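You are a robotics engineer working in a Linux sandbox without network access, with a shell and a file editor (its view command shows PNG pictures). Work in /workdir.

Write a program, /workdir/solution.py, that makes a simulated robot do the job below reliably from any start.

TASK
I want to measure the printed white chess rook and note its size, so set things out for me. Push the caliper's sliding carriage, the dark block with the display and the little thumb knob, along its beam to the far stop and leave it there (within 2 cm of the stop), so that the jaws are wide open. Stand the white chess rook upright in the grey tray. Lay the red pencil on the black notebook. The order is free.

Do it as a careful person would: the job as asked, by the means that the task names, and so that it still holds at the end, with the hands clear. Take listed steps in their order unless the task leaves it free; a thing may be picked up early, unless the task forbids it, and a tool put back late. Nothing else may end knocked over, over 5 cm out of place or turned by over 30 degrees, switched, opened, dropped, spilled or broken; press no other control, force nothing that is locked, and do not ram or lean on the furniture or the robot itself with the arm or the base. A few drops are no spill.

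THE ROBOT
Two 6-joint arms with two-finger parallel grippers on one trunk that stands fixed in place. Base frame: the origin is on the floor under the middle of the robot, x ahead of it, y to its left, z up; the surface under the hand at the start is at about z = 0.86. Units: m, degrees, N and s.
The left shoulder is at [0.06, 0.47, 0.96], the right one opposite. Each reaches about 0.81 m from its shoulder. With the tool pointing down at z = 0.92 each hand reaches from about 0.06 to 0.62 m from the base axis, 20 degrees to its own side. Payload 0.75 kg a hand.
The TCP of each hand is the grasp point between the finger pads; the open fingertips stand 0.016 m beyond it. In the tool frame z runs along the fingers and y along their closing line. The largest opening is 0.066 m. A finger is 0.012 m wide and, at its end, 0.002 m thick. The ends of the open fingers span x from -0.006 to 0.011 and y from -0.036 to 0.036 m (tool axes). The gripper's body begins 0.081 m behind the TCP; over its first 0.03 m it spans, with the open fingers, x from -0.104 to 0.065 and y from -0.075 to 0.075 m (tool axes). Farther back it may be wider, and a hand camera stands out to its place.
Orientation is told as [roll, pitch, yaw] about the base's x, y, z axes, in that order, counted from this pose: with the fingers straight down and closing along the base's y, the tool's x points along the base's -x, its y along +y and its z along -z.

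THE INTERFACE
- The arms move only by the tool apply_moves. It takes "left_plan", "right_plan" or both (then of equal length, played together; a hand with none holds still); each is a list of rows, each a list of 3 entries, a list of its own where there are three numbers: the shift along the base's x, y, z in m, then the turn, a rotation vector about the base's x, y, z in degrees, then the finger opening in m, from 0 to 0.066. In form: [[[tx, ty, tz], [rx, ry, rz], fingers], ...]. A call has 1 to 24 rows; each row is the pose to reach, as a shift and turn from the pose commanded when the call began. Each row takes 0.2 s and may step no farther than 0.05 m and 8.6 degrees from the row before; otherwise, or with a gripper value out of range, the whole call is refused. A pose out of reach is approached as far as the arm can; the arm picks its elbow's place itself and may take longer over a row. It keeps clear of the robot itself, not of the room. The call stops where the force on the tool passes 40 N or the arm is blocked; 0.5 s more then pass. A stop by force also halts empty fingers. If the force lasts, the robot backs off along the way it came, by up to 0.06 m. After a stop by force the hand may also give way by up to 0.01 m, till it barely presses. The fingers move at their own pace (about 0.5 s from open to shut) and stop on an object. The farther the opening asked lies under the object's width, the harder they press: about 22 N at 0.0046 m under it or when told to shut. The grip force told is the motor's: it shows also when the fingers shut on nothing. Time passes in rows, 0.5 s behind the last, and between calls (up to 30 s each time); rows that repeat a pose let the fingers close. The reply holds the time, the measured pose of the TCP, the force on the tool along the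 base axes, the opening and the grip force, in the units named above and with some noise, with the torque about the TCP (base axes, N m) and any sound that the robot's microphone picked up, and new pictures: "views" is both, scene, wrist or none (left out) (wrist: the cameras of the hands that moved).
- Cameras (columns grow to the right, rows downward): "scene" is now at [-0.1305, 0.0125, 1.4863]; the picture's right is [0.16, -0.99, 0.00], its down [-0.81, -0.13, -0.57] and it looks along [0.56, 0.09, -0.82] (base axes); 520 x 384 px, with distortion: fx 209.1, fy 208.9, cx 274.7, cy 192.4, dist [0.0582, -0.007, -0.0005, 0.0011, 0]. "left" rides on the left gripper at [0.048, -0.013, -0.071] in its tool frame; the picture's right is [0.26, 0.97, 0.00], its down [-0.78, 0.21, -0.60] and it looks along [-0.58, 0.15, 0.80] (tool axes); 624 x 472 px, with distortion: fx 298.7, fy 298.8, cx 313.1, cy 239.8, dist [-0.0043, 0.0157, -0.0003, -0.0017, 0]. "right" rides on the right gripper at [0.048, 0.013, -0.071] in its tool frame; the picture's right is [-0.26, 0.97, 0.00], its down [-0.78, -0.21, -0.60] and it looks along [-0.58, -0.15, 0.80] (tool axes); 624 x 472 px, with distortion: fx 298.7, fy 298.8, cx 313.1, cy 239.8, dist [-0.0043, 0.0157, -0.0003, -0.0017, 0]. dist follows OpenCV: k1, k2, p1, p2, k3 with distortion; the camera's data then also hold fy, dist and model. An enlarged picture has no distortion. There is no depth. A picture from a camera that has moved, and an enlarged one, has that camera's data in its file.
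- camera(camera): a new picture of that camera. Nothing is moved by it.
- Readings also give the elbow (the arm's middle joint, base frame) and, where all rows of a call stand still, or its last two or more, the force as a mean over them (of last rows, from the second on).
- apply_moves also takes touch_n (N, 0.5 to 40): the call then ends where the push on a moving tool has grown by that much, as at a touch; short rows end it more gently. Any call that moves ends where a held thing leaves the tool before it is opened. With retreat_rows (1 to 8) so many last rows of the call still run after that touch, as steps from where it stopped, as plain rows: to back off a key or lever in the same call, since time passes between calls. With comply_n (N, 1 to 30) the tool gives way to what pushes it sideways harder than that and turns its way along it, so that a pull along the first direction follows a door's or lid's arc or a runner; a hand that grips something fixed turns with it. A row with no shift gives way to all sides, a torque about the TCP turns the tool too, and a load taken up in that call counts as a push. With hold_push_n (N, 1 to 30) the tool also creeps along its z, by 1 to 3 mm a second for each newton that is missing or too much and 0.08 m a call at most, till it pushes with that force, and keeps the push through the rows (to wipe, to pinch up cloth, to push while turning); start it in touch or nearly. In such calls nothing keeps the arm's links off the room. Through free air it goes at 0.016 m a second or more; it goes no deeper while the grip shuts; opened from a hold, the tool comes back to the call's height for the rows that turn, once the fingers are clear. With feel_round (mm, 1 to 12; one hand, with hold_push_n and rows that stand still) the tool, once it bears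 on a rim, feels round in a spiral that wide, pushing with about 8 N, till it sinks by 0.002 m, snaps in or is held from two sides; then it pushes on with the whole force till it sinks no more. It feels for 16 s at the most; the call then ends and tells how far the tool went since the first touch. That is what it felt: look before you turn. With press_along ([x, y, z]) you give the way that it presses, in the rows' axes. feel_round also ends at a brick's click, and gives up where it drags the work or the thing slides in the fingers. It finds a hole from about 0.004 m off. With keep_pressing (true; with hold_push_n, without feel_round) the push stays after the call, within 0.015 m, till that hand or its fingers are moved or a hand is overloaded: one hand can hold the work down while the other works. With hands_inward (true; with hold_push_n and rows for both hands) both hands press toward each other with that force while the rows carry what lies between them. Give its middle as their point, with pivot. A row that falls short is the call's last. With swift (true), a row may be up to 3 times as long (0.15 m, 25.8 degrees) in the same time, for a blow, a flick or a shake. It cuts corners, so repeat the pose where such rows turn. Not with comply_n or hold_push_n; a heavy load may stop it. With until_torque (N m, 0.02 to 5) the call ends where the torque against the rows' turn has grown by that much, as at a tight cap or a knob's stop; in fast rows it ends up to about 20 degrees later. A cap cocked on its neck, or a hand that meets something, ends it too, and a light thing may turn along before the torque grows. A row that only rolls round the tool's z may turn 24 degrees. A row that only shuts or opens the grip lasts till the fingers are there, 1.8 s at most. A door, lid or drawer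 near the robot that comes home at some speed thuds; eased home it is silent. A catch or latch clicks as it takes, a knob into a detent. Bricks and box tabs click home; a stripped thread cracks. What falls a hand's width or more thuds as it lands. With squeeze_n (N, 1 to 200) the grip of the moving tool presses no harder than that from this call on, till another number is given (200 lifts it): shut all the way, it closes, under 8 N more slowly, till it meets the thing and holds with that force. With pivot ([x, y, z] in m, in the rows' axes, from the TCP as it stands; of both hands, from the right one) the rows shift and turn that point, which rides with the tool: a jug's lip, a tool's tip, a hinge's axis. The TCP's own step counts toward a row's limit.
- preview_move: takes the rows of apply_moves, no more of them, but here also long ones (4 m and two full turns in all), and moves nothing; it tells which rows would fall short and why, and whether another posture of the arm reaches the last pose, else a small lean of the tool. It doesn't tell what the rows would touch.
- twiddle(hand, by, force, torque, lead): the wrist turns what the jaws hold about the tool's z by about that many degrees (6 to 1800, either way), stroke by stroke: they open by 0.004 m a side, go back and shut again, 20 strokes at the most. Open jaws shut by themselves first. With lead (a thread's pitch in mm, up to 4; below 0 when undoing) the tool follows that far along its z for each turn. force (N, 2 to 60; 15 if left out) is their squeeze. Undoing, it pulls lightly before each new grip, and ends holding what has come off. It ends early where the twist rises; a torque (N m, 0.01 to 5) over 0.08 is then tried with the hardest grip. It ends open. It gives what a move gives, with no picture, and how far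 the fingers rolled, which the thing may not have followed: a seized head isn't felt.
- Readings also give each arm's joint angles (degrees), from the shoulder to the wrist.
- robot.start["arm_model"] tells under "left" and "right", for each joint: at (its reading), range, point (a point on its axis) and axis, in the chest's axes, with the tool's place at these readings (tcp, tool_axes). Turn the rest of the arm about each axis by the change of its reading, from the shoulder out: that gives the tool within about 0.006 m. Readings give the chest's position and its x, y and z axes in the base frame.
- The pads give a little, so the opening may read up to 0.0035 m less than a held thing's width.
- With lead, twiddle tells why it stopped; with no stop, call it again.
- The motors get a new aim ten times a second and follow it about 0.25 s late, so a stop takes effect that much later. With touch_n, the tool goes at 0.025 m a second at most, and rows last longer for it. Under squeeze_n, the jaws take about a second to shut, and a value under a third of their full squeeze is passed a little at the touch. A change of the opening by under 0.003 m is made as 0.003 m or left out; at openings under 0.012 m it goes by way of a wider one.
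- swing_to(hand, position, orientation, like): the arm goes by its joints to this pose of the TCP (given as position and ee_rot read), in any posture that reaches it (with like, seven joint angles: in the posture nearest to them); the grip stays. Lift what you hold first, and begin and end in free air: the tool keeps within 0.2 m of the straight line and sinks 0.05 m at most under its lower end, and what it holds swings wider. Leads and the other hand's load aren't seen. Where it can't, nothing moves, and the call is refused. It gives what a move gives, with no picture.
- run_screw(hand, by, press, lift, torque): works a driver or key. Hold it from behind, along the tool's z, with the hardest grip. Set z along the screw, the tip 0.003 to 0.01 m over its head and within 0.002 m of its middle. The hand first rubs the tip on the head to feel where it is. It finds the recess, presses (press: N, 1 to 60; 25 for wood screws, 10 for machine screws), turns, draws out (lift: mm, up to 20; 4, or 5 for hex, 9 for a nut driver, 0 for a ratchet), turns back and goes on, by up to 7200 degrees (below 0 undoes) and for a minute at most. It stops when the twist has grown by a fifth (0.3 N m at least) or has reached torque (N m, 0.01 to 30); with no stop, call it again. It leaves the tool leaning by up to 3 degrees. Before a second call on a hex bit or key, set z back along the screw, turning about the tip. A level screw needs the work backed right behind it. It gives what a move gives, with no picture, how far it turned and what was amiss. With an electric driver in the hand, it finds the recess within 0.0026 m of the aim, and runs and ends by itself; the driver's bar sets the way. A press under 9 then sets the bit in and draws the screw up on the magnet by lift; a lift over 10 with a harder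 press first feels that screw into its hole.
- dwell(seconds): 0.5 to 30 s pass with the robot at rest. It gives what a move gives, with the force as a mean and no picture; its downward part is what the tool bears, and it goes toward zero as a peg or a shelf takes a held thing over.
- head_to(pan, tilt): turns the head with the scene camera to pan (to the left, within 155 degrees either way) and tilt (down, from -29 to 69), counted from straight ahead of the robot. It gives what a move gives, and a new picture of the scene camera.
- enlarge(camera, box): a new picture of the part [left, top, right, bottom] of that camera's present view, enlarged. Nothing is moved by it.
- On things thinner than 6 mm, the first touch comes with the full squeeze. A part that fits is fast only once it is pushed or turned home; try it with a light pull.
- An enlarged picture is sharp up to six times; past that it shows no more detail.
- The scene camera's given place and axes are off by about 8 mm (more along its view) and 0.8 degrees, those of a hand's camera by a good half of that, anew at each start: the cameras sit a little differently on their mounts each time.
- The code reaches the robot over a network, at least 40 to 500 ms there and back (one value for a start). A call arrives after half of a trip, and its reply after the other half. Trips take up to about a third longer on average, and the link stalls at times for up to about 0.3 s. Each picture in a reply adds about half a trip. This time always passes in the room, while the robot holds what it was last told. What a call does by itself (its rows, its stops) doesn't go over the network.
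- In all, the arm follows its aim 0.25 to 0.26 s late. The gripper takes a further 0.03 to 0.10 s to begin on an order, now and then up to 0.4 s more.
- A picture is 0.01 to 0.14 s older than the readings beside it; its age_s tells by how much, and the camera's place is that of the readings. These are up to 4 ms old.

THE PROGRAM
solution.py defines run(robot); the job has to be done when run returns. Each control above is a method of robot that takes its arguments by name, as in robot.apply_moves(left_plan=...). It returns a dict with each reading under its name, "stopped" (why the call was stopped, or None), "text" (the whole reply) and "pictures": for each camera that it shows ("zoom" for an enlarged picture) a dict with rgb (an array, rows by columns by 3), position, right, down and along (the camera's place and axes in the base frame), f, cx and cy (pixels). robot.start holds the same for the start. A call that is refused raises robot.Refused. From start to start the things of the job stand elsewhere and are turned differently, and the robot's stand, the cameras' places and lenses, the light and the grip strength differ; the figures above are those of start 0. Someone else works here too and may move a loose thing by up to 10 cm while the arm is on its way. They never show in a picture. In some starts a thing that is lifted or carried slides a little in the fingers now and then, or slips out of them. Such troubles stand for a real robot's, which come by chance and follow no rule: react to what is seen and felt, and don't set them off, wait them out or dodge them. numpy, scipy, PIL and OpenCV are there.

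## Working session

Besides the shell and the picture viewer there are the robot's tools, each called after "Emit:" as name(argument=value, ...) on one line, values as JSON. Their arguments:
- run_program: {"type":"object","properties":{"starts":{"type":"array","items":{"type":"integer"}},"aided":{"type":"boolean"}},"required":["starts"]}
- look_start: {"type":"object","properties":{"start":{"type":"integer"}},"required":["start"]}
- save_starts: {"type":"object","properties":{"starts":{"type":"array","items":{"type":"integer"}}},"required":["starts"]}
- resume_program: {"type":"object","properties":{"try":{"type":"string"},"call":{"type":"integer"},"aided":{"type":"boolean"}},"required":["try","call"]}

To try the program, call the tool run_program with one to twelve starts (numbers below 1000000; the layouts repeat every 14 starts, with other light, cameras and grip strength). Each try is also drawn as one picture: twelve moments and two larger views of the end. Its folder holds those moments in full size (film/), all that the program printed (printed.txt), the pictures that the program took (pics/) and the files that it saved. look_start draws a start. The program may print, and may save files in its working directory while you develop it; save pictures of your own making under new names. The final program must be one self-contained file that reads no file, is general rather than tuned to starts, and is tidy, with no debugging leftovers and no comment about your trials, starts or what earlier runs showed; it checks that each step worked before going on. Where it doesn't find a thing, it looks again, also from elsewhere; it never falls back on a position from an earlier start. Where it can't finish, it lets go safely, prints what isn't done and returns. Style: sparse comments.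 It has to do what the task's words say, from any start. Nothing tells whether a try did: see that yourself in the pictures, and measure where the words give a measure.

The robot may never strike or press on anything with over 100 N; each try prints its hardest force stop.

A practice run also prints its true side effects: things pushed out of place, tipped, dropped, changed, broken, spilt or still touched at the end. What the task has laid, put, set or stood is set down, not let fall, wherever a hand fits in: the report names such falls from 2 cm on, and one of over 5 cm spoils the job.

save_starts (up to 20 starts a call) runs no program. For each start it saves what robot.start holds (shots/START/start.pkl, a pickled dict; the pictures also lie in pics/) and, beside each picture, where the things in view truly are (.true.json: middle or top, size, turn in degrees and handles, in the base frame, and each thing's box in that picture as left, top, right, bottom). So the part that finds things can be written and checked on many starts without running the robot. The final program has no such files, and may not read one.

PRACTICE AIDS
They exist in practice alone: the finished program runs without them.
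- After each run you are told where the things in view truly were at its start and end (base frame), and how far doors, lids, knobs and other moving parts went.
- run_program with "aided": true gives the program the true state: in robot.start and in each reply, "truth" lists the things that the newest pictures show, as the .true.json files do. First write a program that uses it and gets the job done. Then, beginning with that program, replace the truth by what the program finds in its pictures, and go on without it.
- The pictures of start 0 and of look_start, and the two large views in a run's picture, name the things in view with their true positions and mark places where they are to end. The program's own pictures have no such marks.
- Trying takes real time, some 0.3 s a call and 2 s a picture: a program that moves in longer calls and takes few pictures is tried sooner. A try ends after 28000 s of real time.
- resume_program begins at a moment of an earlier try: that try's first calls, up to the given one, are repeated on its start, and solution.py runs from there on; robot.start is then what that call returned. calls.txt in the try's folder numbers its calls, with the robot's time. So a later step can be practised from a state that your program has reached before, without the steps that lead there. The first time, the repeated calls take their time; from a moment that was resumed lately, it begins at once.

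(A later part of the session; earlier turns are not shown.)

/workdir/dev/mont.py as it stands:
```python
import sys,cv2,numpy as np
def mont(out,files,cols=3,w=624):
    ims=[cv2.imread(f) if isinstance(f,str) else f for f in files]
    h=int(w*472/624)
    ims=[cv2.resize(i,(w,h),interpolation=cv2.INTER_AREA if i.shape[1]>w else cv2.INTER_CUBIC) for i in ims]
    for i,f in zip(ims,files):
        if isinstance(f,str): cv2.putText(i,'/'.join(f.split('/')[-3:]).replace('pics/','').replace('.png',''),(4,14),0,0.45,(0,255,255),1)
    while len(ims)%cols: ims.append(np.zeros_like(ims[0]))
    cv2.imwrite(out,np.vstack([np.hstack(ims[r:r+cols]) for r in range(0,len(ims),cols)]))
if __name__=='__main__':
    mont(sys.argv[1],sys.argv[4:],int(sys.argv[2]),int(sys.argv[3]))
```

View /workdir/runs/028_start114/film.png

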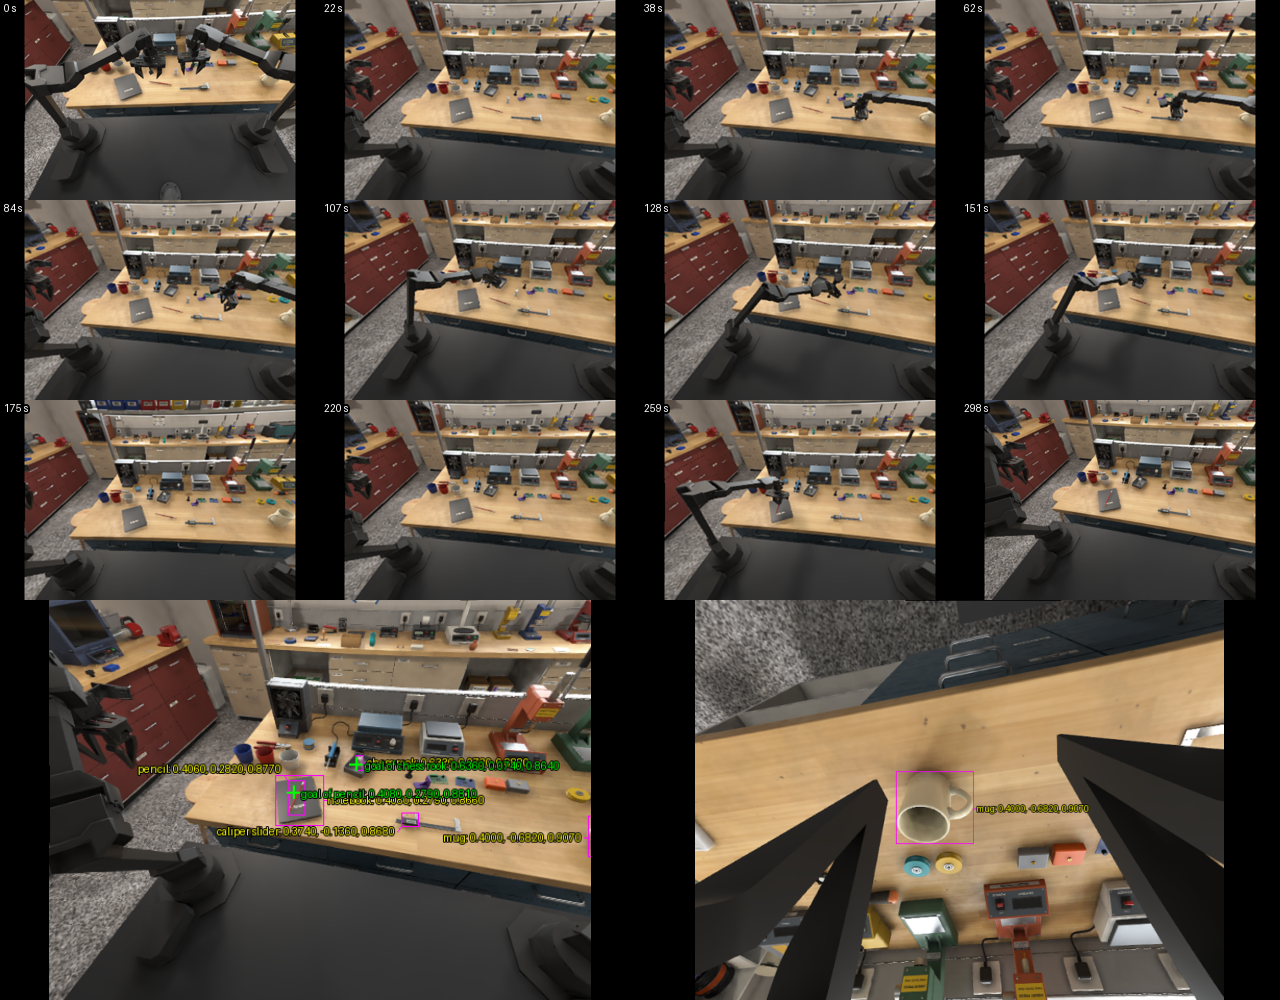

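```bash
cd /workdir && cat runs/025_start114/printed.txt | head; grep -n head_to runs/025_start114/calls.txt | head
```

```text
Looking again: the rook has moved.
Looking again: no pose in reach for moving the rook.
Looking again: no pose in reach for moving the rook.
Looking again: no pose in reach for moving the rook.
Looking again: no pose in reach for moving the rook.
Looking again: no pose in reach for moving the rook.
Looking again: no pose in reach for moving the rook.
Looking again: no pose in reach for moving the rook.
Not done: the rook does not stand in the tray.
5:5 11.9 s head_to
48:48 93.9 s head_to
64:64 139.0 s head_to
107:107 220.7 s head_to
113:113 234.9 s head_to
119:119 248.5 s head_to
125:125 263.3 s head_to
131:131 277.0 s head_to
137:137 292.2 s head_to
143:143 306.9 s head_to
```

Emit:
resume_program(try="runs/025_start114", call=106)

```text
start 114: the program ran to its end; ended at 369 s after 81 calls; force stops 0; side effects: none; picture: runs/029_start114/film.png
truly, at the start (base frame, m): caliper slider middle [0.373, -0.259, 0.868], slid to 0.0 (shut 0.0, open 0.12); chess rook middle [0.519, -0.071, 0.884], turned -147.0 degrees; parts tray top [0.636, 0.074, 0.864], turned 158.0 degrees; pencil middle [0.429, 0.05, 0.864], turned 76.0 degrees; notebook middle [0.408, 0.282, 0.866], turned 114.0 degrees; caliper middle [0.39, -0.195, 0.862], turned 90.0 degrees; corner bracket middle [0.565, -0.18, 0.88], turned 106.0 degrees; chess pawn middle [0.615, -0.135, 0.882], turned -55.0 degrees; bearing drawer middle [0.444, -0.105, 0.715], slid to 0.0 (shut 0.0, open 0.336); tinned lamp board middle [0.615, -0.25, 0.866], turned -86.0 degrees; parts tray middle [0.636, 0.074, 0.874], turned 158.0 degrees; pasted sensor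 board middle [0.615, -0.35, 0.866], turned -96.0 degrees; soldering iron middle [0.641, 0.2, 0.899], turned -90.0 degrees
truly, at the end (base frame, m): caliper slider middle [0.374, -0.136, 0.868], slid to 0.12 (shut 0.0, open 0.12); chess rook middle [0.633, 0.071, 0.888], turned -128.0 degrees; parts tray top [0.636, 0.074, 0.864], turned 158.0 degrees; pencil middle [0.391, 0.278, 0.877], turned 177.0 degrees; notebook middle [0.408, 0.277, 0.866], turned 114.0 degrees; mug middle [0.4, -0.682, 0.907], turned 90.0 degrees
truly, parts that move: caliper slider slides from 0 (shut) to 120 (open) mm: 0 at the start, 0 to 120 on the way, 120 at the end; bearing drawer slides from 0 (shut) to 336 (open) mm: 0 at the start, 0 to 0 on the way, 0 at the end; reflow plate power switch turns from 0 (shut) to 44 (open) degrees: -0 at the start, -0 to -0 on the way, -0 at the end; pulley drawer slides from 0 (shut) to 336 (open) mm: 0 at the start, 0 to 0 on the way, 0 at the end; nozzle drawer slides from 0 (shut) to 336 (open) mm: 0 at the start, 0 to 0 on the way, 0 at the end; soldering station heat dial turns from 0 (shut) to 120 (open) degrees: 0 at the start, 0 to 0 on the way, 0 at the end; soldering station power switch turns from 0 (shut) to 44 (open) degrees: -0 at the start, -0 to -0 on the way, -0 at the end; hand tool drawer slides from 0 (shut) to 336 (open) mm: 0 at the start, 0 to 0 on the way, 0 at the end
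All done.
```

Emit:
run_program(starts=[124,125,126,127,128,129,130,131,132,133,134,135])

```text
start 124: the program ran to its end; ended at 267 s after 125 calls; force stops 0; side effects: none; picture: runs/030_start124/film.png
truly, at the start (base frame, m): caliper slider middle [0.323, -0.209, 0.868], slid to 0.0 (shut 0.0, open 0.12); chess rook middle [0.403, -0.036, 0.884], turned 162.0 degrees; parts tray top [0.561, 0.02, 0.864], turned -1.0 degrees; pencil middle [0.301, 0.158, 0.864], turned 20.0 degrees; notebook middle [0.274, 0.361, 0.866], turned 166.0 degrees; caliper middle [0.34, -0.145, 0.862], turned 90.0 degrees; corner bracket middle [0.515, -0.13, 0.88], turned 106.0 degrees; parts tray middle [0.561, 0.02, 0.874], turned -1.0 degrees; chess pawn middle [0.565, -0.085, 0.882], turned -55.0 degrees; soldering iron middle [0.591, 0.25, 0.899], turned -90.0 degrees; soldering iron rest middle [0.625, 0.25, 0.883], turned -90.0 degrees; tinned lamp board middle [0.565, -0.2, 0.866], turned -86.0 degrees; kit cup middle [0.545, 0.42, 0.888], turned 90.0 degrees; bearing drawer middle [0.394, -0.055, 0.715], slid to 0.0 (shut 0.0, open 0.336); pasted sensor board middle [0.565, -0.3, 0.866], turned -96.0 degrees
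truly, at the end (base frame, m): caliper slider middle [0.325, -0.086, 0.868], slid to 0.12 (shut 0.0, open 0.12); chess rook middle [0.563, 0.02, 0.888], turned 165.0 degrees; parts tray top [0.561, 0.02, 0.864], turned -1.0 degrees; pencil middle [0.268, 0.38, 0.877], turned -79.0 degrees; notebook middle [0.274, 0.361, 0.866], turned 165.0 degrees; mug middle [0.35, -0.632, 0.907], turned 90.0 degrees; screw cup middle [0.545, 0.63, 0.89], turned 90.0 degrees; nut cup middle [0.545, 0.53, 0.89], turned 90.0 degrees
truly, parts that move: caliper slider slides from 0 (shut) to 120 (open) mm: 0 at the start, 0 to 120 on the way, 120 at the end; bearing drawer slides from 0 (shut) to 336 (open) mm: 0 at the start, 0 to 0 on the way, 0 at the end; reflow plate power switch turns from 0 (shut) to 44 (open) degrees: -0 at the start, -0 to -0 on the way, -0 at the end; pulley drawer slides from 0 (shut) to 336 (open) mm: 0 at the start, 0 to 0 on the way, 0 at the end; soldering station heat dial turns from 0 (shut) to 120 (open) degrees: 0 at the start, 0 to 0 on the way, 0 at the end; soldering station power switch turns from 0 (shut) to 44 (open) degrees: -0 at the start, -0 to -0 on the way, -0 at the end; hand tool drawer slides from 0 (shut) to 336 (open) mm: 0 at the start, 0 to 0 on the way, 0 at the end
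All done.

start 125: the program ran to its end; ended at 295 s after 144 calls; force stops 0; side effects: none; picture: runs/030_start125/film.png
truly, at the start (base frame, m): caliper slider middle [0.323, -0.209, 0.868], slid to 0.0 (shut 0.0, open 0.12); chess rook middle [0.534, -0.009, 0.884], turned 137.0 degrees; parts tray top [0.629, 0.144, 0.864], turned 88.0 degrees; pencil middle [0.263, 0.072, 0.864], turned 85.0 degrees; notebook middle [0.377, 0.368, 0.866], turned -86.0 degrees; caliper middle [0.34, -0.145, 0.862], turned 90.0 degrees; corner bracket middle [0.515, -0.13, 0.88], turned 106.0 degrees; soldering iron middle [0.591, 0.25, 0.899], turned -90.0 degrees; kit cup middle [0.545, 0.42, 0.888], turned 90.0 degrees; chess pawn middle [0.565, -0.085, 0.882], turned -55.0 degrees; soldering iron rest middle [0.625, 0.25, 0.883], turned -90.0 degrees; bearing drawer middle [0.394, -0.055, 0.715], slid to 0.0 (shut 0.0, open 0.336); parts tray middle [0.629, 0.144, 0.874], turned 88.0 degrees; tinned lamp board middle [0.565, -0.2, 0.866], turned -86.0 degrees; nut cup middle [0.545, 0.53, 0.89], turned 90.0 degrees; hand tool drawer middle [0.394, 0.435, 0.715], slid to 0.0 (shut 0.0, open 0.336)
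truly, at the end (base frame, m): caliper slider middle [0.325, -0.084, 0.868], slid to 0.12 (shut 0.0, open 0.12); chess rook middle [0.631, 0.143, 0.888], turned 174.0 degrees; parts tray top [0.629, 0.144, 0.864], turned 88.0 degrees; pencil middle [0.375, 0.364, 0.877], turned 160.0 degrees; notebook middle [0.377, 0.368, 0.866], turned -86.0 degrees; mug middle [0.35, -0.632, 0.907], turned 90.0 degrees
truly, parts that move: caliper slider slides from 0 (shut) to 120 (open) mm: 0 at the start, 0 to 120 on the way, 120 at the end; bearing drawer slides from 0 (shut) to 336 (open) mm: 0 at the start, 0 to 0 on the way, 0 at the end; hand tool drawer slides from 0 (shut) to 336 (open) mm: 0 at the start, 0 to 0 on the way, 0 at the end; reflow plate power switch turns from 0 (shut) to 44 (open) degrees: -0 at the start, -0 to -0 on the way, -0 at the end; pulley drawer slides from 0 (shut) to 336 (open) mm: 0 at the start, 0 to 0 on the way, 0 at the end; soldering station heat dial turns from 0 (shut) to 120 (open) degrees: 0 at the start, 0 to 0 on the way, 0 at the end; soldering station power switch turns from 0 (shut) to 44 (open) degrees: -0 at the start, -0 to -0 on the way, -0 at the end
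Looking again: the rook is no longer where it was.
All done.

start 126: the program ran to its end; ended at 256 s after 128 calls; force stops 0; side effects: none; picture: runs/030_start126/film.png
truly, at the start (base frame, m): caliper slider middle [0.323, -0.159, 0.868], slid to 0.0 (shut 0.0, open 0.12); chess rook middle [0.501, 0.023, 0.884], turned 158.0 degrees; parts tray top [0.553, 0.16, 0.864], turned 76.0 degrees; pencil middle [0.265, 0.093, 0.864], turned -138.0 degrees; notebook middle [0.377, 0.451, 0.866], turned 22.0 degrees; caliper middle [0.34, -0.095, 0.862], turned 90.0 degrees; corner bracket middle [0.515, -0.08, 0.88], turned 106.0 degrees; chess pawn middle [0.565, -0.035, 0.882], turned -55.0 degrees; tinned lamp board middle [0.565, -0.15, 0.866], turned -86.0 degrees; bearing drawer middle [0.394, -0.005, 0.715], slid to 0.0 (shut 0.0, open 0.336); parts tray middle [0.553, 0.16, 0.874], turned 76.0 degrees; pasted sensor board middle [0.565, -0.25, 0.866], turned -96.0 degrees; soldering iron middle [0.591, 0.3, 0.899], turned -90.0 degrees
truly, at the end (base frame, m): caliper slider middle [0.327, -0.033, 0.868], slid to 0.1199 (shut 0.0, open 0.12); chess rook middle [0.56, 0.161, 0.888], turned 161.0 degrees; parts tray top [0.554, 0.159, 0.864], turned 76.0 degrees; pencil middle [0.38, 0.457, 0.877], turned -43.0 degrees; notebook middle [0.38, 0.453, 0.866], turned 21.0 degrees; mug middle [0.35, -0.582, 0.907], turned 90.0 degrees; nut cup middle [0.545, 0.58, 0.89], turned 90.0 degrees; screw cup middle [0.545, 0.68, 0.89], turned 90.0 degrees
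truly, parts that move: caliper slider slides from 0 (shut) to 120 (open) mm: 0 at the start, 0 to 120 on the way, 119.9 at the end; bearing drawer slides from 0 (shut) to 336 (open) mm: 0 at the start, 0 to 0 on the way, 0 at the end; reflow plate power switch turns from 0 (shut) to 44 (open) degrees: -0 at the start, -0 to -0 on the way, -0 at the end; pulley drawer slides from 0 (shut) to 336 (open) mm: 0 at the start, 0 to 0 on the way, 0 at the end; soldering station heat dial turns from 0 (shut) to 120 (open) degrees: 0 at the start, 0 to 0 on the way, 0 at the end; soldering station power switch turns from 0 (shut) to 44 (open) degrees: -0 at the start, -0 to -0 on the way, -0 at the end; hand tool drawer slides from 0 (shut) to 336 (open) mm: 0 at the start, 0 to 0 on the way, 0 at the end; fume extractor fan turns from 0 (shut) to 360 (open) degrees: 0 at the start, 0 to 0 on the way, 0 at the end
All done.

start 127: the program ran to its end; ended at 285 s after 134 calls; force stops 0; side effects: none; picture: runs/030_start127/film.png
truly, at the start (base frame, m): caliper slider middle [0.323, -0.209, 0.868], slid to 0.0 (shut 0.0, open 0.12); chess rook middle [0.545, -0.023, 0.884], turned 47.0 degrees; parts tray top [0.49, 0.173, 0.864], turned 1.0 degrees; pencil middle [0.34, 0.063, 0.864], turned -68.0 degrees; notebook middle [0.341, 0.45, 0.866], turned -140.0 degrees; caliper middle [0.34, -0.145, 0.862], turned 90.0 degrees; corner bracket middle [0.515, -0.13, 0.88], turned 106.0 degrees; parts tray middle [0.49, 0.173, 0.874], turned 1.0 degrees; chess pawn middle [0.565, -0.085, 0.882], turned -55.0 degrees; bearing drawer middle [0.394, -0.055, 0.715], slid to 0.0 (shut 0.0, open 0.336); tinned lamp board middle [0.565, -0.2, 0.866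], turned -86.0 degrees; soldering iron middle [0.591, 0.25, 0.899], turned -90.0 degrees; kit cup middle [0.545, 0.42, 0.888], turned 90.0 degrees; soldering iron rest middle [0.625, 0.25, 0.883], turned -90.0 degrees; pasted sensor board middle [0.565, -0.3, 0.866], turned -96.0 degrees
truly, at the end (base frame, m): caliper slider middle [0.325, -0.085, 0.868], slid to 0.12 (shut 0.0, open 0.12); chess rook middle [0.49, 0.175, 0.888], turned 62.0 degrees; parts tray top [0.49, 0.173, 0.864], turned 1.0 degrees; pencil middle [0.335, 0.455, 0.877], turned -25.0 degrees; notebook middle [0.341, 0.45, 0.866], turned -140.0 degrees; mug middle [0.35, -0.632, 0.907], turned 90.0 degrees; screw cup middle [0.545, 0.63, 0.89], turned 90.0 degrees
truly, parts that move: caliper slider slides from 0 (shut) to 120 (open) mm: 0 at the start, 0 to 120 on the way, 120 at the end; bearing drawer slides from 0 (shut) to 336 (open) mm: 0 at the start, 0 to 0 on the way, 0 at the end; reflow plate power switch turns from 0 (shut) to 44 (open) degrees: -0 at the start, -0 to -0 on the way, -0 at the end; pulley drawer slides from 0 (shut) to 336 (open) mm: 0 at the start, 0 to 0 on the way, 0 at the end; soldering station heat dial turns from 0 (shut) to 120 (open) degrees: 0 at the start, 0 to 0 on the way, 0 at the end; soldering station power switch turns from 0 (shut) to 44 (open) degrees: -0 at the start, -0 to -0 on the way, -0 at the end; hand tool drawer slides from 0 (shut) to 336 (open) mm: 0 at the start, 0 to 0 on the way, 0 at the end
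Looking again: the rook has moved.
All done.

start 128: the program ran to its end; ended at 233 s after 136 calls; force stops 0; side effects: none; picture: runs/030_start128/film.png
truly, at the start (base frame, m): caliper slider middle [0.373, -0.259, 0.868], slid to 0.0 (shut 0.0, open 0.12); chess rook middle [0.519, -0.071, 0.884], turned -147.0 degrees; parts tray top [0.636, 0.074, 0.864], turned 158.0 degrees; pencil middle [0.429, 0.05, 0.864], turned 76.0 degrees; notebook middle [0.408, 0.282, 0.866], turned 114.0 degrees; caliper middle [0.39, -0.195, 0.862], turned 90.0 degrees; parts tray middle [0.636, 0.074, 0.874], turned 158.0 degrees; soldering iron middle [0.641, 0.2, 0.899], turned -90.0 degrees; corner bracket middle [0.565, -0.18, 0.88], turned 106.0 degrees; kit cup middle [0.595, 0.37, 0.888], turned 90.0 degrees; soldering iron rest middle [0.675, 0.2, 0.883], turned -90.0 degrees; chess pawn middle [0.615, -0.135, 0.882], turned -55.0 degrees; bearing drawer middle [0.444, -0.105, 0.715], slid to 0.0 (shut 0.0, open 0.336); hand tool drawer middle [0.444, 0.385, 0.715], slid to 0.0 (shut 0.0, open 0.336); tinned lamp board middle [0.615, -0.25, 0.866], turned -86.0 degrees
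truly, at the end (base frame, m): caliper slider middle [0.374, -0.137, 0.868], slid to 0.12 (shut 0.0, open 0.12); chess rook middle [0.645, 0.072, 0.888], turned -119.0 degrees; parts tray top [0.637, 0.073, 0.864], turned 158.0 degrees; pencil middle [0.39, 0.273, 0.877], turned 178.0 degrees; notebook middle [0.408, 0.279, 0.866], turned 115.0 degrees; mug middle [0.4, -0.682, 0.907], turned 90.0 degrees
truly, parts that move: caliper slider slides from 0 (shut) to 120 (open) mm: 0 at the start, 0 to 120 on the way, 120 at the end; bearing drawer slides from 0 (shut) to 336 (open) mm: 0 at the start, 0 to 0 on the way, 0 at the end; hand tool drawer slides from 0 (shut) to 336 (open) mm: 0 at the start, 0 to 0 on the way, 0 at the end; reflow plate power switch turns from 0 (shut) to 44 (open) degrees: -0 at the start, -0 to -0 on the way, -0 at the end; pulley drawer slides from 0 (shut) to 336 (open) mm: 0 at the start, 0 to 0 on the way, 0 at the end; nozzle drawer slides from 0 (shut) to 336 (open) mm: 0 at the start, 0 to 0 on the way, 0 at the end; soldering station heat dial turns from 0 (shut) to 120 (open) degrees: 0 at the start, 0 to 0 on the way, 0 at the end; soldering station power switch turns from 0 (shut) to 44 (open) degrees: -0 at the start, -0 to -0 on the way, -0 at the end
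All done.

start 129: the program ran to its end; ended at 212 s after 121 calls; force stops 0; side effects: none; picture: runs/030_start129/film.png
truly, at the start (base frame, m): caliper slider middle [0.323, -0.209, 0.868], slid to 0.0 (shut 0.0, open 0.12); chess rook middle [0.441, 0.013, 0.884], turned -116.0 degrees; parts tray top [0.502, 0.135, 0.864], turned 109.0 degrees; pencil middle [0.248, 0.061, 0.864], turned -105.0 degrees; notebook middle [0.358, 0.422, 0.866], turned -4.0 degrees; caliper middle [0.34, -0.145, 0.862], turned 90.0 degrees; parts tray middle [0.502, 0.135, 0.874], turned 109.0 degrees; corner bracket middle [0.515, -0.13, 0.88], turned 106.0 degrees; soldering iron middle [0.591, 0.25, 0.899], turned -90.0 degrees; kit cup middle [0.545, 0.42, 0.888], turned 90.0 degrees; soldering iron rest middle [0.625, 0.25, 0.883], turned -90.0 degrees; chess pawn middle [0.565, -0.085, 0.882], turned -55.0 degrees; bearing drawer middle [0.394, -0.055, 0.715], slid to 0.0 (shut 0.0, open 0.336); tinned lamp board middle [0.565, -0.2, 0.866], turned -86.0 degrees; nut cup middle [0.545, 0.53, 0.89], turned 90.0 degrees; hand tool drawer middle [0.394, 0.435, 0.715], slid to 0.0 (shut 0.0, open 0.336)
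truly, at the end (base frame, m): caliper slider middle [0.326, -0.083, 0.868], slid to 0.12 (shut 0.0, open 0.12); chess rook middle [0.501, 0.133, 0.888], turned -122.0 degrees; parts tray top [0.502, 0.135, 0.864], turned 109.0 degrees; pencil middle [0.358, 0.432, 0.877], turned -68.0 degrees; notebook middle [0.358, 0.422, 0.866], turned -4.0 degrees; mug middle [0.35, -0.632, 0.907], turned 90.0 degrees; screw cup middle [0.545, 0.63, 0.89], turned 90.0 degrees; nut cup middle [0.545, 0.53, 0.89], turned 90.0 degrees
truly, parts that move: caliper slider slides from 0 (shut) to 120 (open) mm: 0 at the start, 0 to 120 on the way, 120 at the end; bearing drawer slides from 0 (shut) to 336 (open) mm: 0 at the start, 0 to 0 on the way, 0 at the end; hand tool drawer slides from 0 (shut) to 336 (open) mm: 0 at the start, 0 to 0 on the way, 0 at the end; reflow plate power switch turns from 0 (shut) to 44 (open) degrees: -0 at the start, -0 to -0 on the way, -0 at the end; pulley drawer slides from 0 (shut) to 336 (open) mm: 0 at the start, 0 to 0 on the way, 0 at the end; soldering station heat dial turns from 0 (shut) to 120 (open) degrees: 0 at the start, 0 to 0 on the way, 0 at the end; soldering station power switch turns from 0 (shut) to 44 (open) degrees: -0 at the start, -0 to -0 on the way, -0 at the end
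All done.

start 130: the program ran to its end; ended at 219 s after 126 calls; force stops 0; side effects: none; picture: runs/030_start130/film.png
truly, at the start (base frame, m): caliper slider middle [0.323, -0.209, 0.868], slid to 0.0 (shut 0.0, open 0.12); chess rook middle [0.457, -0.068, 0.884], turned 163.0 degrees; parts tray top [0.434, 0.061, 0.864], turned -106.0 degrees; pencil middle [0.439, 0.184, 0.864], turned 170.0 degrees; notebook middle [0.384, 0.457, 0.866], turned 4.0 degrees; caliper middle [0.34, -0.145, 0.862], turned 90.0 degrees; parts tray middle [0.434, 0.061, 0.874], turned -106.0 degrees; corner bracket middle [0.515, -0.13, 0.88], turned 106.0 degrees; chess pawn middle [0.565, -0.085, 0.882], turned -55.0 degrees; bearing drawer middle [0.394, -0.055, 0.715], slid to 0.0 (shut 0.0, open 0.336); tinned lamp board middle [0.565, -0.2, 0.866], turned -86.0 degrees; soldering iron middle [0.591, 0.25, 0.899], turned -90.0 degrees; kit cup middle [0.545, 0.42, 0.888], turned 90.0 degrees; soldering iron rest middle [0.625, 0.25, 0.883], turned -90.0 degrees; pasted sensor board middle [0.565, -0.3, 0.866], turned -96.0 degrees; hand tool drawer middle [0.394, 0.435, 0.715], slid to 0.0 (shut 0.0, open 0.336)
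truly, at the end (base frame, m): caliper slider middle [0.325, -0.086, 0.868], slid to 0.12 (shut 0.0, open 0.12); chess rook middle [0.437, 0.062, 0.888], turned -177.0 degrees; parts tray top [0.434, 0.061, 0.864], turned -106.0 degrees; pencil middle [0.388, 0.456, 0.877], turned 119.0 degrees; notebook middle [0.384, 0.457, 0.866], turned 4.0 degrees; mug middle [0.35, -0.632, 0.907], turned 90.0 degrees; screw cup middle [0.545, 0.63, 0.89], turned 90.0 degrees; nut cup middle [0.545, 0.53, 0.89], turned 90.0 degrees
truly, parts that move: caliper slider slides from 0 (shut) to 120 (open) mm: 0 at the start, 0 to 120 on the way, 120 at the end; bearing drawer slides from 0 (shut) to 336 (open) mm: 0 at the start, 0 to 0 on the way, 0 at the end; hand tool drawer slides from 0 (shut) to 336 (open) mm: 0 at the start, 0 to 0 on the way, 0 at the end; reflow plate power switch turns from 0 (shut) to 44 (open) degrees: -0 at the start, -0 to -0 on the way, -0 at the end; pulley drawer slides from 0 (shut) to 336 (open) mm: 0 at the start, 0 to 0 on the way, 0 at the end; soldering station heat dial turns from 0 (shut) to 120 (open) degrees: 0 at the start, 0 to 0 on the way, 0 at the end; soldering station power switch turns from 0 (shut) to 44 (open) degrees: -0 at the start, -0 to -0 on the way, -0 at the end; fume extractor power switch turns from 0 (shut) to 44 (open) degrees: -0 at the start, -0 to -0 on the way, -0 at the end
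All done.

start 131: the program ran to its end; ended at 261 s after 137 calls; force stops 0; side effects: none; picture: runs/030_start131/film.png
truly, at the start (base frame, m): caliper slider middle [0.323, -0.209, 0.868], slid to 0.0 (shut 0.0, open 0.12); chess rook middle [0.407, -0.031, 0.884], turned -48.0 degrees; parts tray top [0.582, 0.075, 0.864], turned -99.0 degrees; pencil middle [0.423, 0.145, 0.864], turned -63.0 degrees; notebook middle [0.379, 0.492, 0.866], turned 176.0 degrees; caliper middle [0.34, -0.145, 0.862], turned 90.0 degrees; soldering iron middle [0.591, 0.25, 0.899], turned -90.0 degrees; corner bracket middle [0.515, -0.13, 0.88], turned 106.0 degrees; kit cup middle [0.545, 0.42, 0.888], turned 90.0 degrees; soldering iron rest middle [0.625, 0.25, 0.883], turned -90.0 degrees; parts tray middle [0.582, 0.075, 0.874], turned -99.0 degrees; chess pawn middle [0.565, -0.085, 0.882], turned -55.0 degrees; tinned lamp board middle [0.565, -0.2, 0.866], turned -86.0 degrees; bearing drawer middle [0.394, -0.055, 0.715], slid to 0.0 (shut 0.0, open 0.336); nut cup middle [0.545, 0.53, 0.89], turned 90.0 degrees; hand tool drawer middle [0.394, 0.435, 0.715], slid to 0.0 (shut 0.0, open 0.336)
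truly, at the end (base frame, m): caliper slider middle [0.326, -0.085, 0.868], slid to 0.12 (shut 0.0, open 0.12); chess rook middle [0.584, 0.078, 0.888], turned -34.0 degrees; parts tray top [0.582, 0.075, 0.864], turned -99.0 degrees; pencil middle [0.369, 0.49, 0.877], turned 61.0 degrees; notebook middle [0.379, 0.492, 0.866], turned 176.0 degrees; mug middle [0.35, -0.632, 0.907], turned 90.0 degrees
truly, parts that move: caliper slider slides from 0 (shut) to 120 (open) mm: 0 at the start, 0 to 120 on the way, 120 at the end; bearing drawer slides from 0 (shut) to 336 (open) mm: 0 at the start, 0 to 0 on the way, 0 at the end; hand tool drawer slides from 0 (shut) to 336 (open) mm: 0 at the start, 0 to 0 on the way, 0 at the end; reflow plate power switch turns from 0 (shut) to 44 (open) degrees: -0 at the start, -0 to -0 on the way, -0 at the end; pulley drawer slides from 0 (shut) to 336 (open) mm: 0 at the start, 0 to 0 on the way, 0 at the end; soldering station heat dial turns from 0 (shut) to 120 (open) degrees: 0 at the start, 0 to 0 on the way, 0 at the end; soldering station power switch turns from 0 (shut) to 44 (open) degrees: -0 at the start, -0 to -0 on the way, -0 at the end; fume extractor fan turns from 0 (shut) to 360 (open) degrees: 0 at the start, 0 to 0 on the way, 0 at the end
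Looking again: the rook is no longer where it was.
All done.

start 132: the program ran to its end; ended at 213 s after 126 calls; force stops 0; side effects: none; picture: runs/030_start132/film.png
truly, at the start (base frame, m): caliper slider middle [0.323, -0.159, 0.868], slid to 0.0 (shut 0.0, open 0.12); chess rook middle [0.434, -0.019, 0.884], turned -172.0 degrees; parts tray top [0.46, 0.059, 0.864], turned 0.0 degrees; pencil middle [0.39, 0.168, 0.864], turned -16.0 degrees; notebook middle [0.332, 0.362, 0.866], turned -66.0 degrees; caliper middle [0.34, -0.095, 0.862], turned 90.0 degrees; parts tray middle [0.46, 0.059, 0.874], turned 0.0 degrees; corner bracket middle [0.515, -0.08, 0.88], turned 106.0 degrees; chess pawn middle [0.565, -0.035, 0.882], turned -55.0 degrees; tinned lamp board middle [0.565, -0.15, 0.866], turned -86.0 degrees; soldering iron middle [0.591, 0.3, 0.899], turned -90.0 degrees; soldering iron rest middle [0.625, 0.3, 0.883], turned -90.0 degrees; bearing drawer middle [0.394, -0.005, 0.715], slid to 0.0 (shut 0.0, open 0.336); pasted sensor board middle [0.565, -0.25, 0.866], turned -96.0 degrees; kit cup middle [0.545, 0.47, 0.888], turned 90.0 degrees; soldering station power switch middle [0.717, 0.107, 0.913], turned to -0.0 degrees (shut 0.0, open 44.0)
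truly, at the end (base frame, m): caliper slider middle [0.324, -0.035, 0.868], slid to 0.12 (shut 0.0, open 0.12); chess rook middle [0.46, 0.054, 0.888], turned -175.0 degrees; parts tray top [0.46, 0.059, 0.864], turned 0.0 degrees; pencil middle [0.328, 0.366, 0.877], turned -3.0 degrees; notebook middle [0.332, 0.362, 0.866], turned -66.0 degrees; mug middle [0.35, -0.582, 0.907], turned 90.0 degrees; nut cup middle [0.545, 0.58, 0.89], turned 90.0 degrees
truly, parts that move: caliper slider slides from 0 (shut) to 120 (open) mm: 0 at the start, 0 to 120 on the way, 120 at the end; bearing drawer slides from 0 (shut) to 336 (open) mm: 0 at the start, 0 to 0 on the way, 0 at the end; soldering station power switch turns from 0 (shut) to 44 (open) degrees: -0 at the start, -0 to -0 on the way, -0 at the end; reflow plate power switch turns from 0 (shut) to 44 (open) degrees: -0 at the start, -0 to -0 on the way, -0 at the end; pulley drawer slides from 0 (shut) to 336 (open) mm: 0 at the start, 0 to 0 on the way, 0 at the end; soldering station heat dial turns from 0 (shut) to 120 (open) degrees: 0 at the start, 0 to 0 on the way, 0 at the end; hand tool drawer slides from 0 (shut) to 336 (open) mm: 0 at the start, 0 to 0 on the way, 0 at the end
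All done.

start 133: the program ran to its end; ended at 237 s after 122 calls; force stops 0; side effects: none; picture: runs/030_start133/film.png
truly, at the start (base frame, m): caliper slider middle [0.323, -0.209, 0.868], slid to 0.0 (shut 0.0, open 0.12); chess rook middle [0.448, 0.082, 0.884], turned -80.0 degrees; parts tray top [0.59, 0.1, 0.864], turned -179.0 degrees; pencil middle [0.436, 0.175, 0.864], turned -172.0 degrees; notebook middle [0.363, 0.409, 0.866], turned 90.0 degrees; caliper middle [0.34, -0.145, 0.862], turned 90.0 degrees; corner bracket middle [0.515, -0.13, 0.88], turned 106.0 degrees; soldering iron middle [0.591, 0.25, 0.899], turned -90.0 degrees; kit cup middle [0.545, 0.42, 0.888], turned 90.0 degrees; chess pawn middle [0.565, -0.085, 0.882], turned -55.0 degrees; soldering iron rest middle [0.625, 0.25, 0.883], turned -90.0 degrees; parts tray middle [0.59, 0.1, 0.874], turned -179.0 degrees; bearing drawer middle [0.394, -0.055, 0.715], slid to 0.0 (shut 0.0, open 0.336); tinned lamp board middle [0.565, -0.2, 0.866], turned -86.0 degrees; nut cup middle [0.545, 0.53, 0.89], turned 90.0 degrees; hand tool drawer middle [0.394, 0.435, 0.715], slid to 0.0 (shut 0.0, open 0.336)
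truly, at the end (base frame, m): caliper slider middle [0.324, -0.087, 0.868], slid to 0.12 (shut 0.0, open 0.12); chess rook middle [0.587, 0.098, 0.888], turned -66.0 degrees; parts tray top [0.591, 0.099, 0.864], turned -179.0 degrees; pencil middle [0.362, 0.412, 0.877], turned 155.0 degrees; notebook middle [0.363, 0.409, 0.866], turned 90.0 degrees; mug middle [0.35, -0.632, 0.907], turned 90.0 degrees; screw cup middle [0.545, 0.63, 0.89], turned 90.0 degrees; nut cup middle [0.545, 0.53, 0.89], turned 90.0 degrees
truly, parts that move: caliper slider slides from 0 (shut) to 120 (open) mm: 0 at the start, 0 to 120 on the way, 120 at the end; bearing drawer slides from 0 (shut) to 336 (open) mm: 0 at the start, 0 to 0 on the way, 0 at the end; hand tool drawer slides from 0 (shut) to 336 (open) mm: 0 at the start, 0 to 0 on the way, 0 at the end; reflow plate power switch turns from 0 (shut) to 44 (open) degrees: -0 at the start, -0 to -0 on the way, -0 at the end; pulley drawer slides from 0 (shut) to 336 (open) mm: 0 at the start, 0 to 0 on the way, 0 at the end; soldering station heat dial turns from 0 (shut) to 120 (open) degrees: 0 at the start, 0 to 0 on the way, 0 at the end; soldering station power switch turns from 0 (shut) to 44 (open) degrees: -0 at the start, -0 to -0 on the way, -0 at the end
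All done.

start 134: the program ran to its end; ended at 256 s after 129 calls; force stops 0; side effects: none; picture: runs/030_start134/film.png
truly, at the start (base frame, m): caliper slider middle [0.323, -0.309, 0.868], slid to 0.0 (shut 0.0, open 0.12); chess rook middle [0.457, -0.238, 0.884], turned 104.0 degrees; parts tray top [0.594, 0.004, 0.864], turned -44.0 degrees; pencil middle [0.439, 0.011, 0.864], turned 113.0 degrees; notebook middle [0.34, 0.382, 0.866], turned -135.0 degrees; caliper middle [0.34, -0.245, 0.862], turned 90.0 degrees; corner bracket middle [0.515, -0.23, 0.88], turned 106.0 degrees; chess pawn middle [0.565, -0.185, 0.882], turned -55.0 degrees; tinned lamp board middle [0.565, -0.3, 0.866], turned -86.0 degrees; bearing drawer middle [0.394, -0.155, 0.715], slid to 0.0 (shut 0.0, open 0.336); parts tray middle [0.594, 0.004, 0.874], turned -44.0 degrees; soldering iron middle [0.591, 0.15, 0.899], turned -90.0 degrees; pasted sensor board middle [0.565, -0.4, 0.866], turned -96.0 degrees; soldering iron rest middle [0.625, 0.15, 0.883], turned -90.0 degrees; kit cup middle [0.545, 0.32, 0.888], turned 90.0 degrees; soldering station heat dial middle [0.722, -0.106, 0.913], turned to 0.0 degrees (shut 0.0, open 120.0)
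truly, at the end (base frame, m): caliper slider middle [0.327, -0.184, 0.868], slid to 0.12 (shut 0.0, open 0.12); chess rook middle [0.598, 0.007, 0.888], turned 164.0 degrees; parts tray top [0.594, 0.004, 0.864], turned -44.0 degrees; pencil middle [0.344, 0.383, 0.877], turned 160.0 degrees; notebook middle [0.34, 0.382, 0.866], turned -135.0 degrees; mug middle [0.35, -0.732, 0.907], turned 90.0 degrees; screw cup middle [0.545, 0.53, 0.89], turned 90.0 degrees
truly, parts that move: caliper slider slides from 0 (shut) to 120 (open) mm: 0 at the start, 0 to 120 on the way, 120 at the end; bearing drawer slides from 0 (shut) to 336 (open) mm: 0 at the start, 0 to 0 on the way, 0 at the end; soldering station heat dial turns from 0 (shut) to 120 (open) degrees: 0 at the start, 0 to 0 on the way, 0 at the end; soldering station power switch turns from 0 (shut) to 44 (open) degrees: -0 at the start, -0 to -0 on the way, -0 at the end; reflow plate power switch turns from 0 (shut) to 44 (open) degrees: -0 at the start, -0 to -0 on the way, -0 at the end; pulley drawer slides from 0 (shut) to 336 (open) mm: 0 at the start, 0 to 0 on the way, 0 at the end; hand tool drawer slides from 0 (shut) to 336 (open) mm: 0 at the start, 0 to 0 on the way, 0 at the end
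All done.

start 135: the program ran to its end; ended at 239 s after 127 calls; force stops 0; side effects: none; picture: runs/030_start135/film.png
truly, at the start (base frame, m): caliper slider middle [0.323, -0.209, 0.868], slid to 0.0 (shut 0.0, open 0.12); chess rook middle [0.48, -0.058, 0.884], turned 166.0 degrees; parts tray top [0.565, 0.121, 0.864], turned 86.0 degrees; pencil middle [0.301, 0.112, 0.864], turned 74.0 degrees; notebook middle [0.319, 0.328, 0.866], turned 105.0 degrees; caliper middle [0.34, -0.145, 0.862], turned 90.0 degrees; parts tray middle [0.565, 0.121, 0.874], turned 86.0 degrees; corner bracket middle [0.515, -0.13, 0.88], turned 106.0 degrees; chess pawn middle [0.565, -0.085, 0.882], turned -55.0 degrees; soldering iron middle [0.591, 0.25, 0.899], turned -90.0 degrees; bearing drawer middle [0.394, -0.055, 0.715], slid to 0.0 (shut 0.0, open 0.336); soldering iron rest middle [0.625, 0.25, 0.883], turned -90.0 degrees; tinned lamp board middle [0.565, -0.2, 0.866], turned -86.0 degrees; kit cup middle [0.545, 0.42, 0.888], turned 90.0 degrees; pasted sensor board middle [0.565, -0.3, 0.866], turned -96.0 degrees; soldering station power switch middle [0.717, 0.057, 0.913], turned to -0.0 degrees (shut 0.0, open 44.0)
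truly, at the end (base frame, m): caliper slider middle [0.324, -0.084, 0.868], slid to 0.12 (shut 0.0, open 0.12); chess rook middle [0.564, 0.118, 0.888], turned 171.0 degrees; parts tray top [0.565, 0.121, 0.864], turned 85.0 degrees; pencil middle [0.312, 0.328, 0.877], turned 168.0 degrees; notebook middle [0.319, 0.328, 0.866], turned 105.0 degrees; mug middle [0.35, -0.632, 0.907], turned 90.0 degrees; screw cup middle [0.545, 0.63, 0.89], turned 90.0 degrees
truly, parts that move: caliper slider slides from 0 (shut) to 120 (open) mm: 0 at the start, 0 to 120 on the way, 120 at the end; bearing drawer slides from 0 (shut) to 336 (open) mm: 0 at the start, 0 to 0 on the way, 0 at the end; soldering station power switch turns from 0 (shut) to 44 (open) degrees: -0 at the start, -0 to -0 on the way, -0 at the end; reflow plate power switch turns from 0 (shut) to 44 (open) degrees: -0 at the start, -0 to -0 on the way, -0 at the end; pulley drawer slides from 0 (shut) to 336 (open) mm: 0 at the start, 0 to 0 on the way, 0 at the end; soldering station heat dial turns from 0 (shut) to 120 (open) degrees: 0 at the start, 0 to 0 on the way, 0 at the end; hand tool drawer slides from 0 (shut) to 336 (open) mm: 0 at the start, 0 to 0 on the way, 0 at the end
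All done.
```

```bash
cd /workdir && cat dev/pic.py; for s in 125 127 131; do echo == $s; ls runs/030_start$s/pics | grep png | tr '\n' ' '; echo; grep -n -E 'head_to' runs/030_start$s/calls.txt; done
```

```text
import sys,pickle,numpy as np,cv2
sys.path.insert(0,'/workdir/dev')
from mont import mont
# pic.py run cols w idx... (idx as in the notes: the call before it)
L=pickle.load(open(f'/workdir/runs/{sys.argv[1]}/log.pkl','rb')); ims=[]
for i in map(int,sys.argv[4:]):
    j=i-1
    while not L[j][2].get('pictures'): j-=1
    p=list(L[j][2]['pictures'].values())[0]; im=np.ascontiguousarray(p['rgb'][...,::-1]).copy()
    cv2.putText(im,f'{j}',(4,24),0,0.8,(0,255,255),2); ims.append(im)
mont('/workdir/v/a.png',ims,int(sys.argv[2]),int(sys.argv[3]))
== 125
000_left.png 000_right.png 000_scene.png 001_left.png 002_right.png 006_scene.png 007_zoom.png 008_zoom.png 009_zoom.png 010_zoom.png 014_right.png 017_right.png 034_right.png 057_right.png 061_scene.png 062_zoom.png 063_zoom.png 064_zoom.png 065_zoom.png 069_left.png 071_left.png 075_left.png 080_scene.png 081_zoom.png 082_zoom.png 083_zoom.png 084_zoom.png 087_left.png 090_left.png 092_left.png 096_left.png 108_left.png 123_scene.png 124_zoom.png 125_zoom.png 126_zoom.png 127_zoom.png 130_left.png 133_left.png 136_left.png 138_left.png 149_left.png 150_left.png 170_scene.png 171_zoom.png 172_zoom.png 173_zoom.png 174_zoom.png 
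5:5 11.4 s head_to
48:48 92.4 s head_to
63:63 131.2 s head_to
99:99 202.5 s head_to
140:140 284.9 s head_to
== 127
000_left.png 000_right.png 000_scene.png 001_left.png 002_right.png 006_scene.png 007_zoom.png 008_zoom.png 009_zoom.png 010_zoom.png 014_right.png 017_right.png 034_right.png 056_right.png 061_scene.png 062_zoom.png 063_zoom.png 064_zoom.png 065_zoom.png 069_left.png 073_left.png 077_scene.png 078_zoom.png 079_zoom.png 080_zoom.png 081_zoom.png 083_zoom.png 085_left.png 088_left.png 090_left.png 093_left.png 104_left.png 118_scene.png 119_zoom.png 120_zoom.png 121_zoom.png 122_zoom.png 124_zoom.png 126_left.png 128_left.png 132_left.png 134_left.png 144_left.png 145_left.png 159_scene.png 160_zoom.png 161_zoom.png 162_zoom.png 163_zoom.png 
5:5 11.6 s head_to
47:47 94.4 s head_to
59:59 131.3 s head_to
94:94 202.6 s head_to
130:130 274.0 s head_to
== 131
000_left.png 000_right.png 000_scene.png 001_left.png 002_right.png 006_scene.png 007_zoom.png 008_zoom.png 009_zoom.png 010_zoom.png 014_right.png 017_right.png 033_right.png 055_right.png 059_scene.png 060_zoom.png 061_zoom.png 062_zoom.png 063_zoom.png 065_zoom.png 068_left.png 070_left.png 075_left.png 079_scene.png 080_zoom.png 081_zoom.png 082_zoom.png 083_zoom.png 086_left.png 089_left.png 091_left.png 095_left.png 109_left.png 123_scene.png 124_zoom.png 125_zoom.png 126_zoom.png 127_zoom.png 130_left.png 133_left.png 136_left.png 138_left.png 146_left.png 147_left.png 161_scene.png 162_zoom.png 163_zoom.png 164_zoom.png 165_zoom.png 
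5:5 10.4 s head_to
47:47 83.2 s head_to
63:63 118.1 s head_to
100:100 186.0 s head_to
133:133 249.9 s head_to
```

```bash
cd /workdir && python3 - <<'E'
import sys,cv2
sys.path.insert(0,'dev')
from mont import mont
L=[('125','071_left'),('125','075_left'),('125','090_left'),('127','069_left'),('127','073_left'),('127','088_left'),('131','070_left'),('131','075_left'),('131','089_left')]
ims=[]
for s,n in L:
    im=cv2.imread(f'runs/030_start{s}/pics/{n}.png'); cv2.putText(im,f'{s} {n}',(4,24),0,0.8,(0,255,255),2); ims.append(im)
mont('v/a.png',ims,3,440)
E
```

```text
(no output)
```

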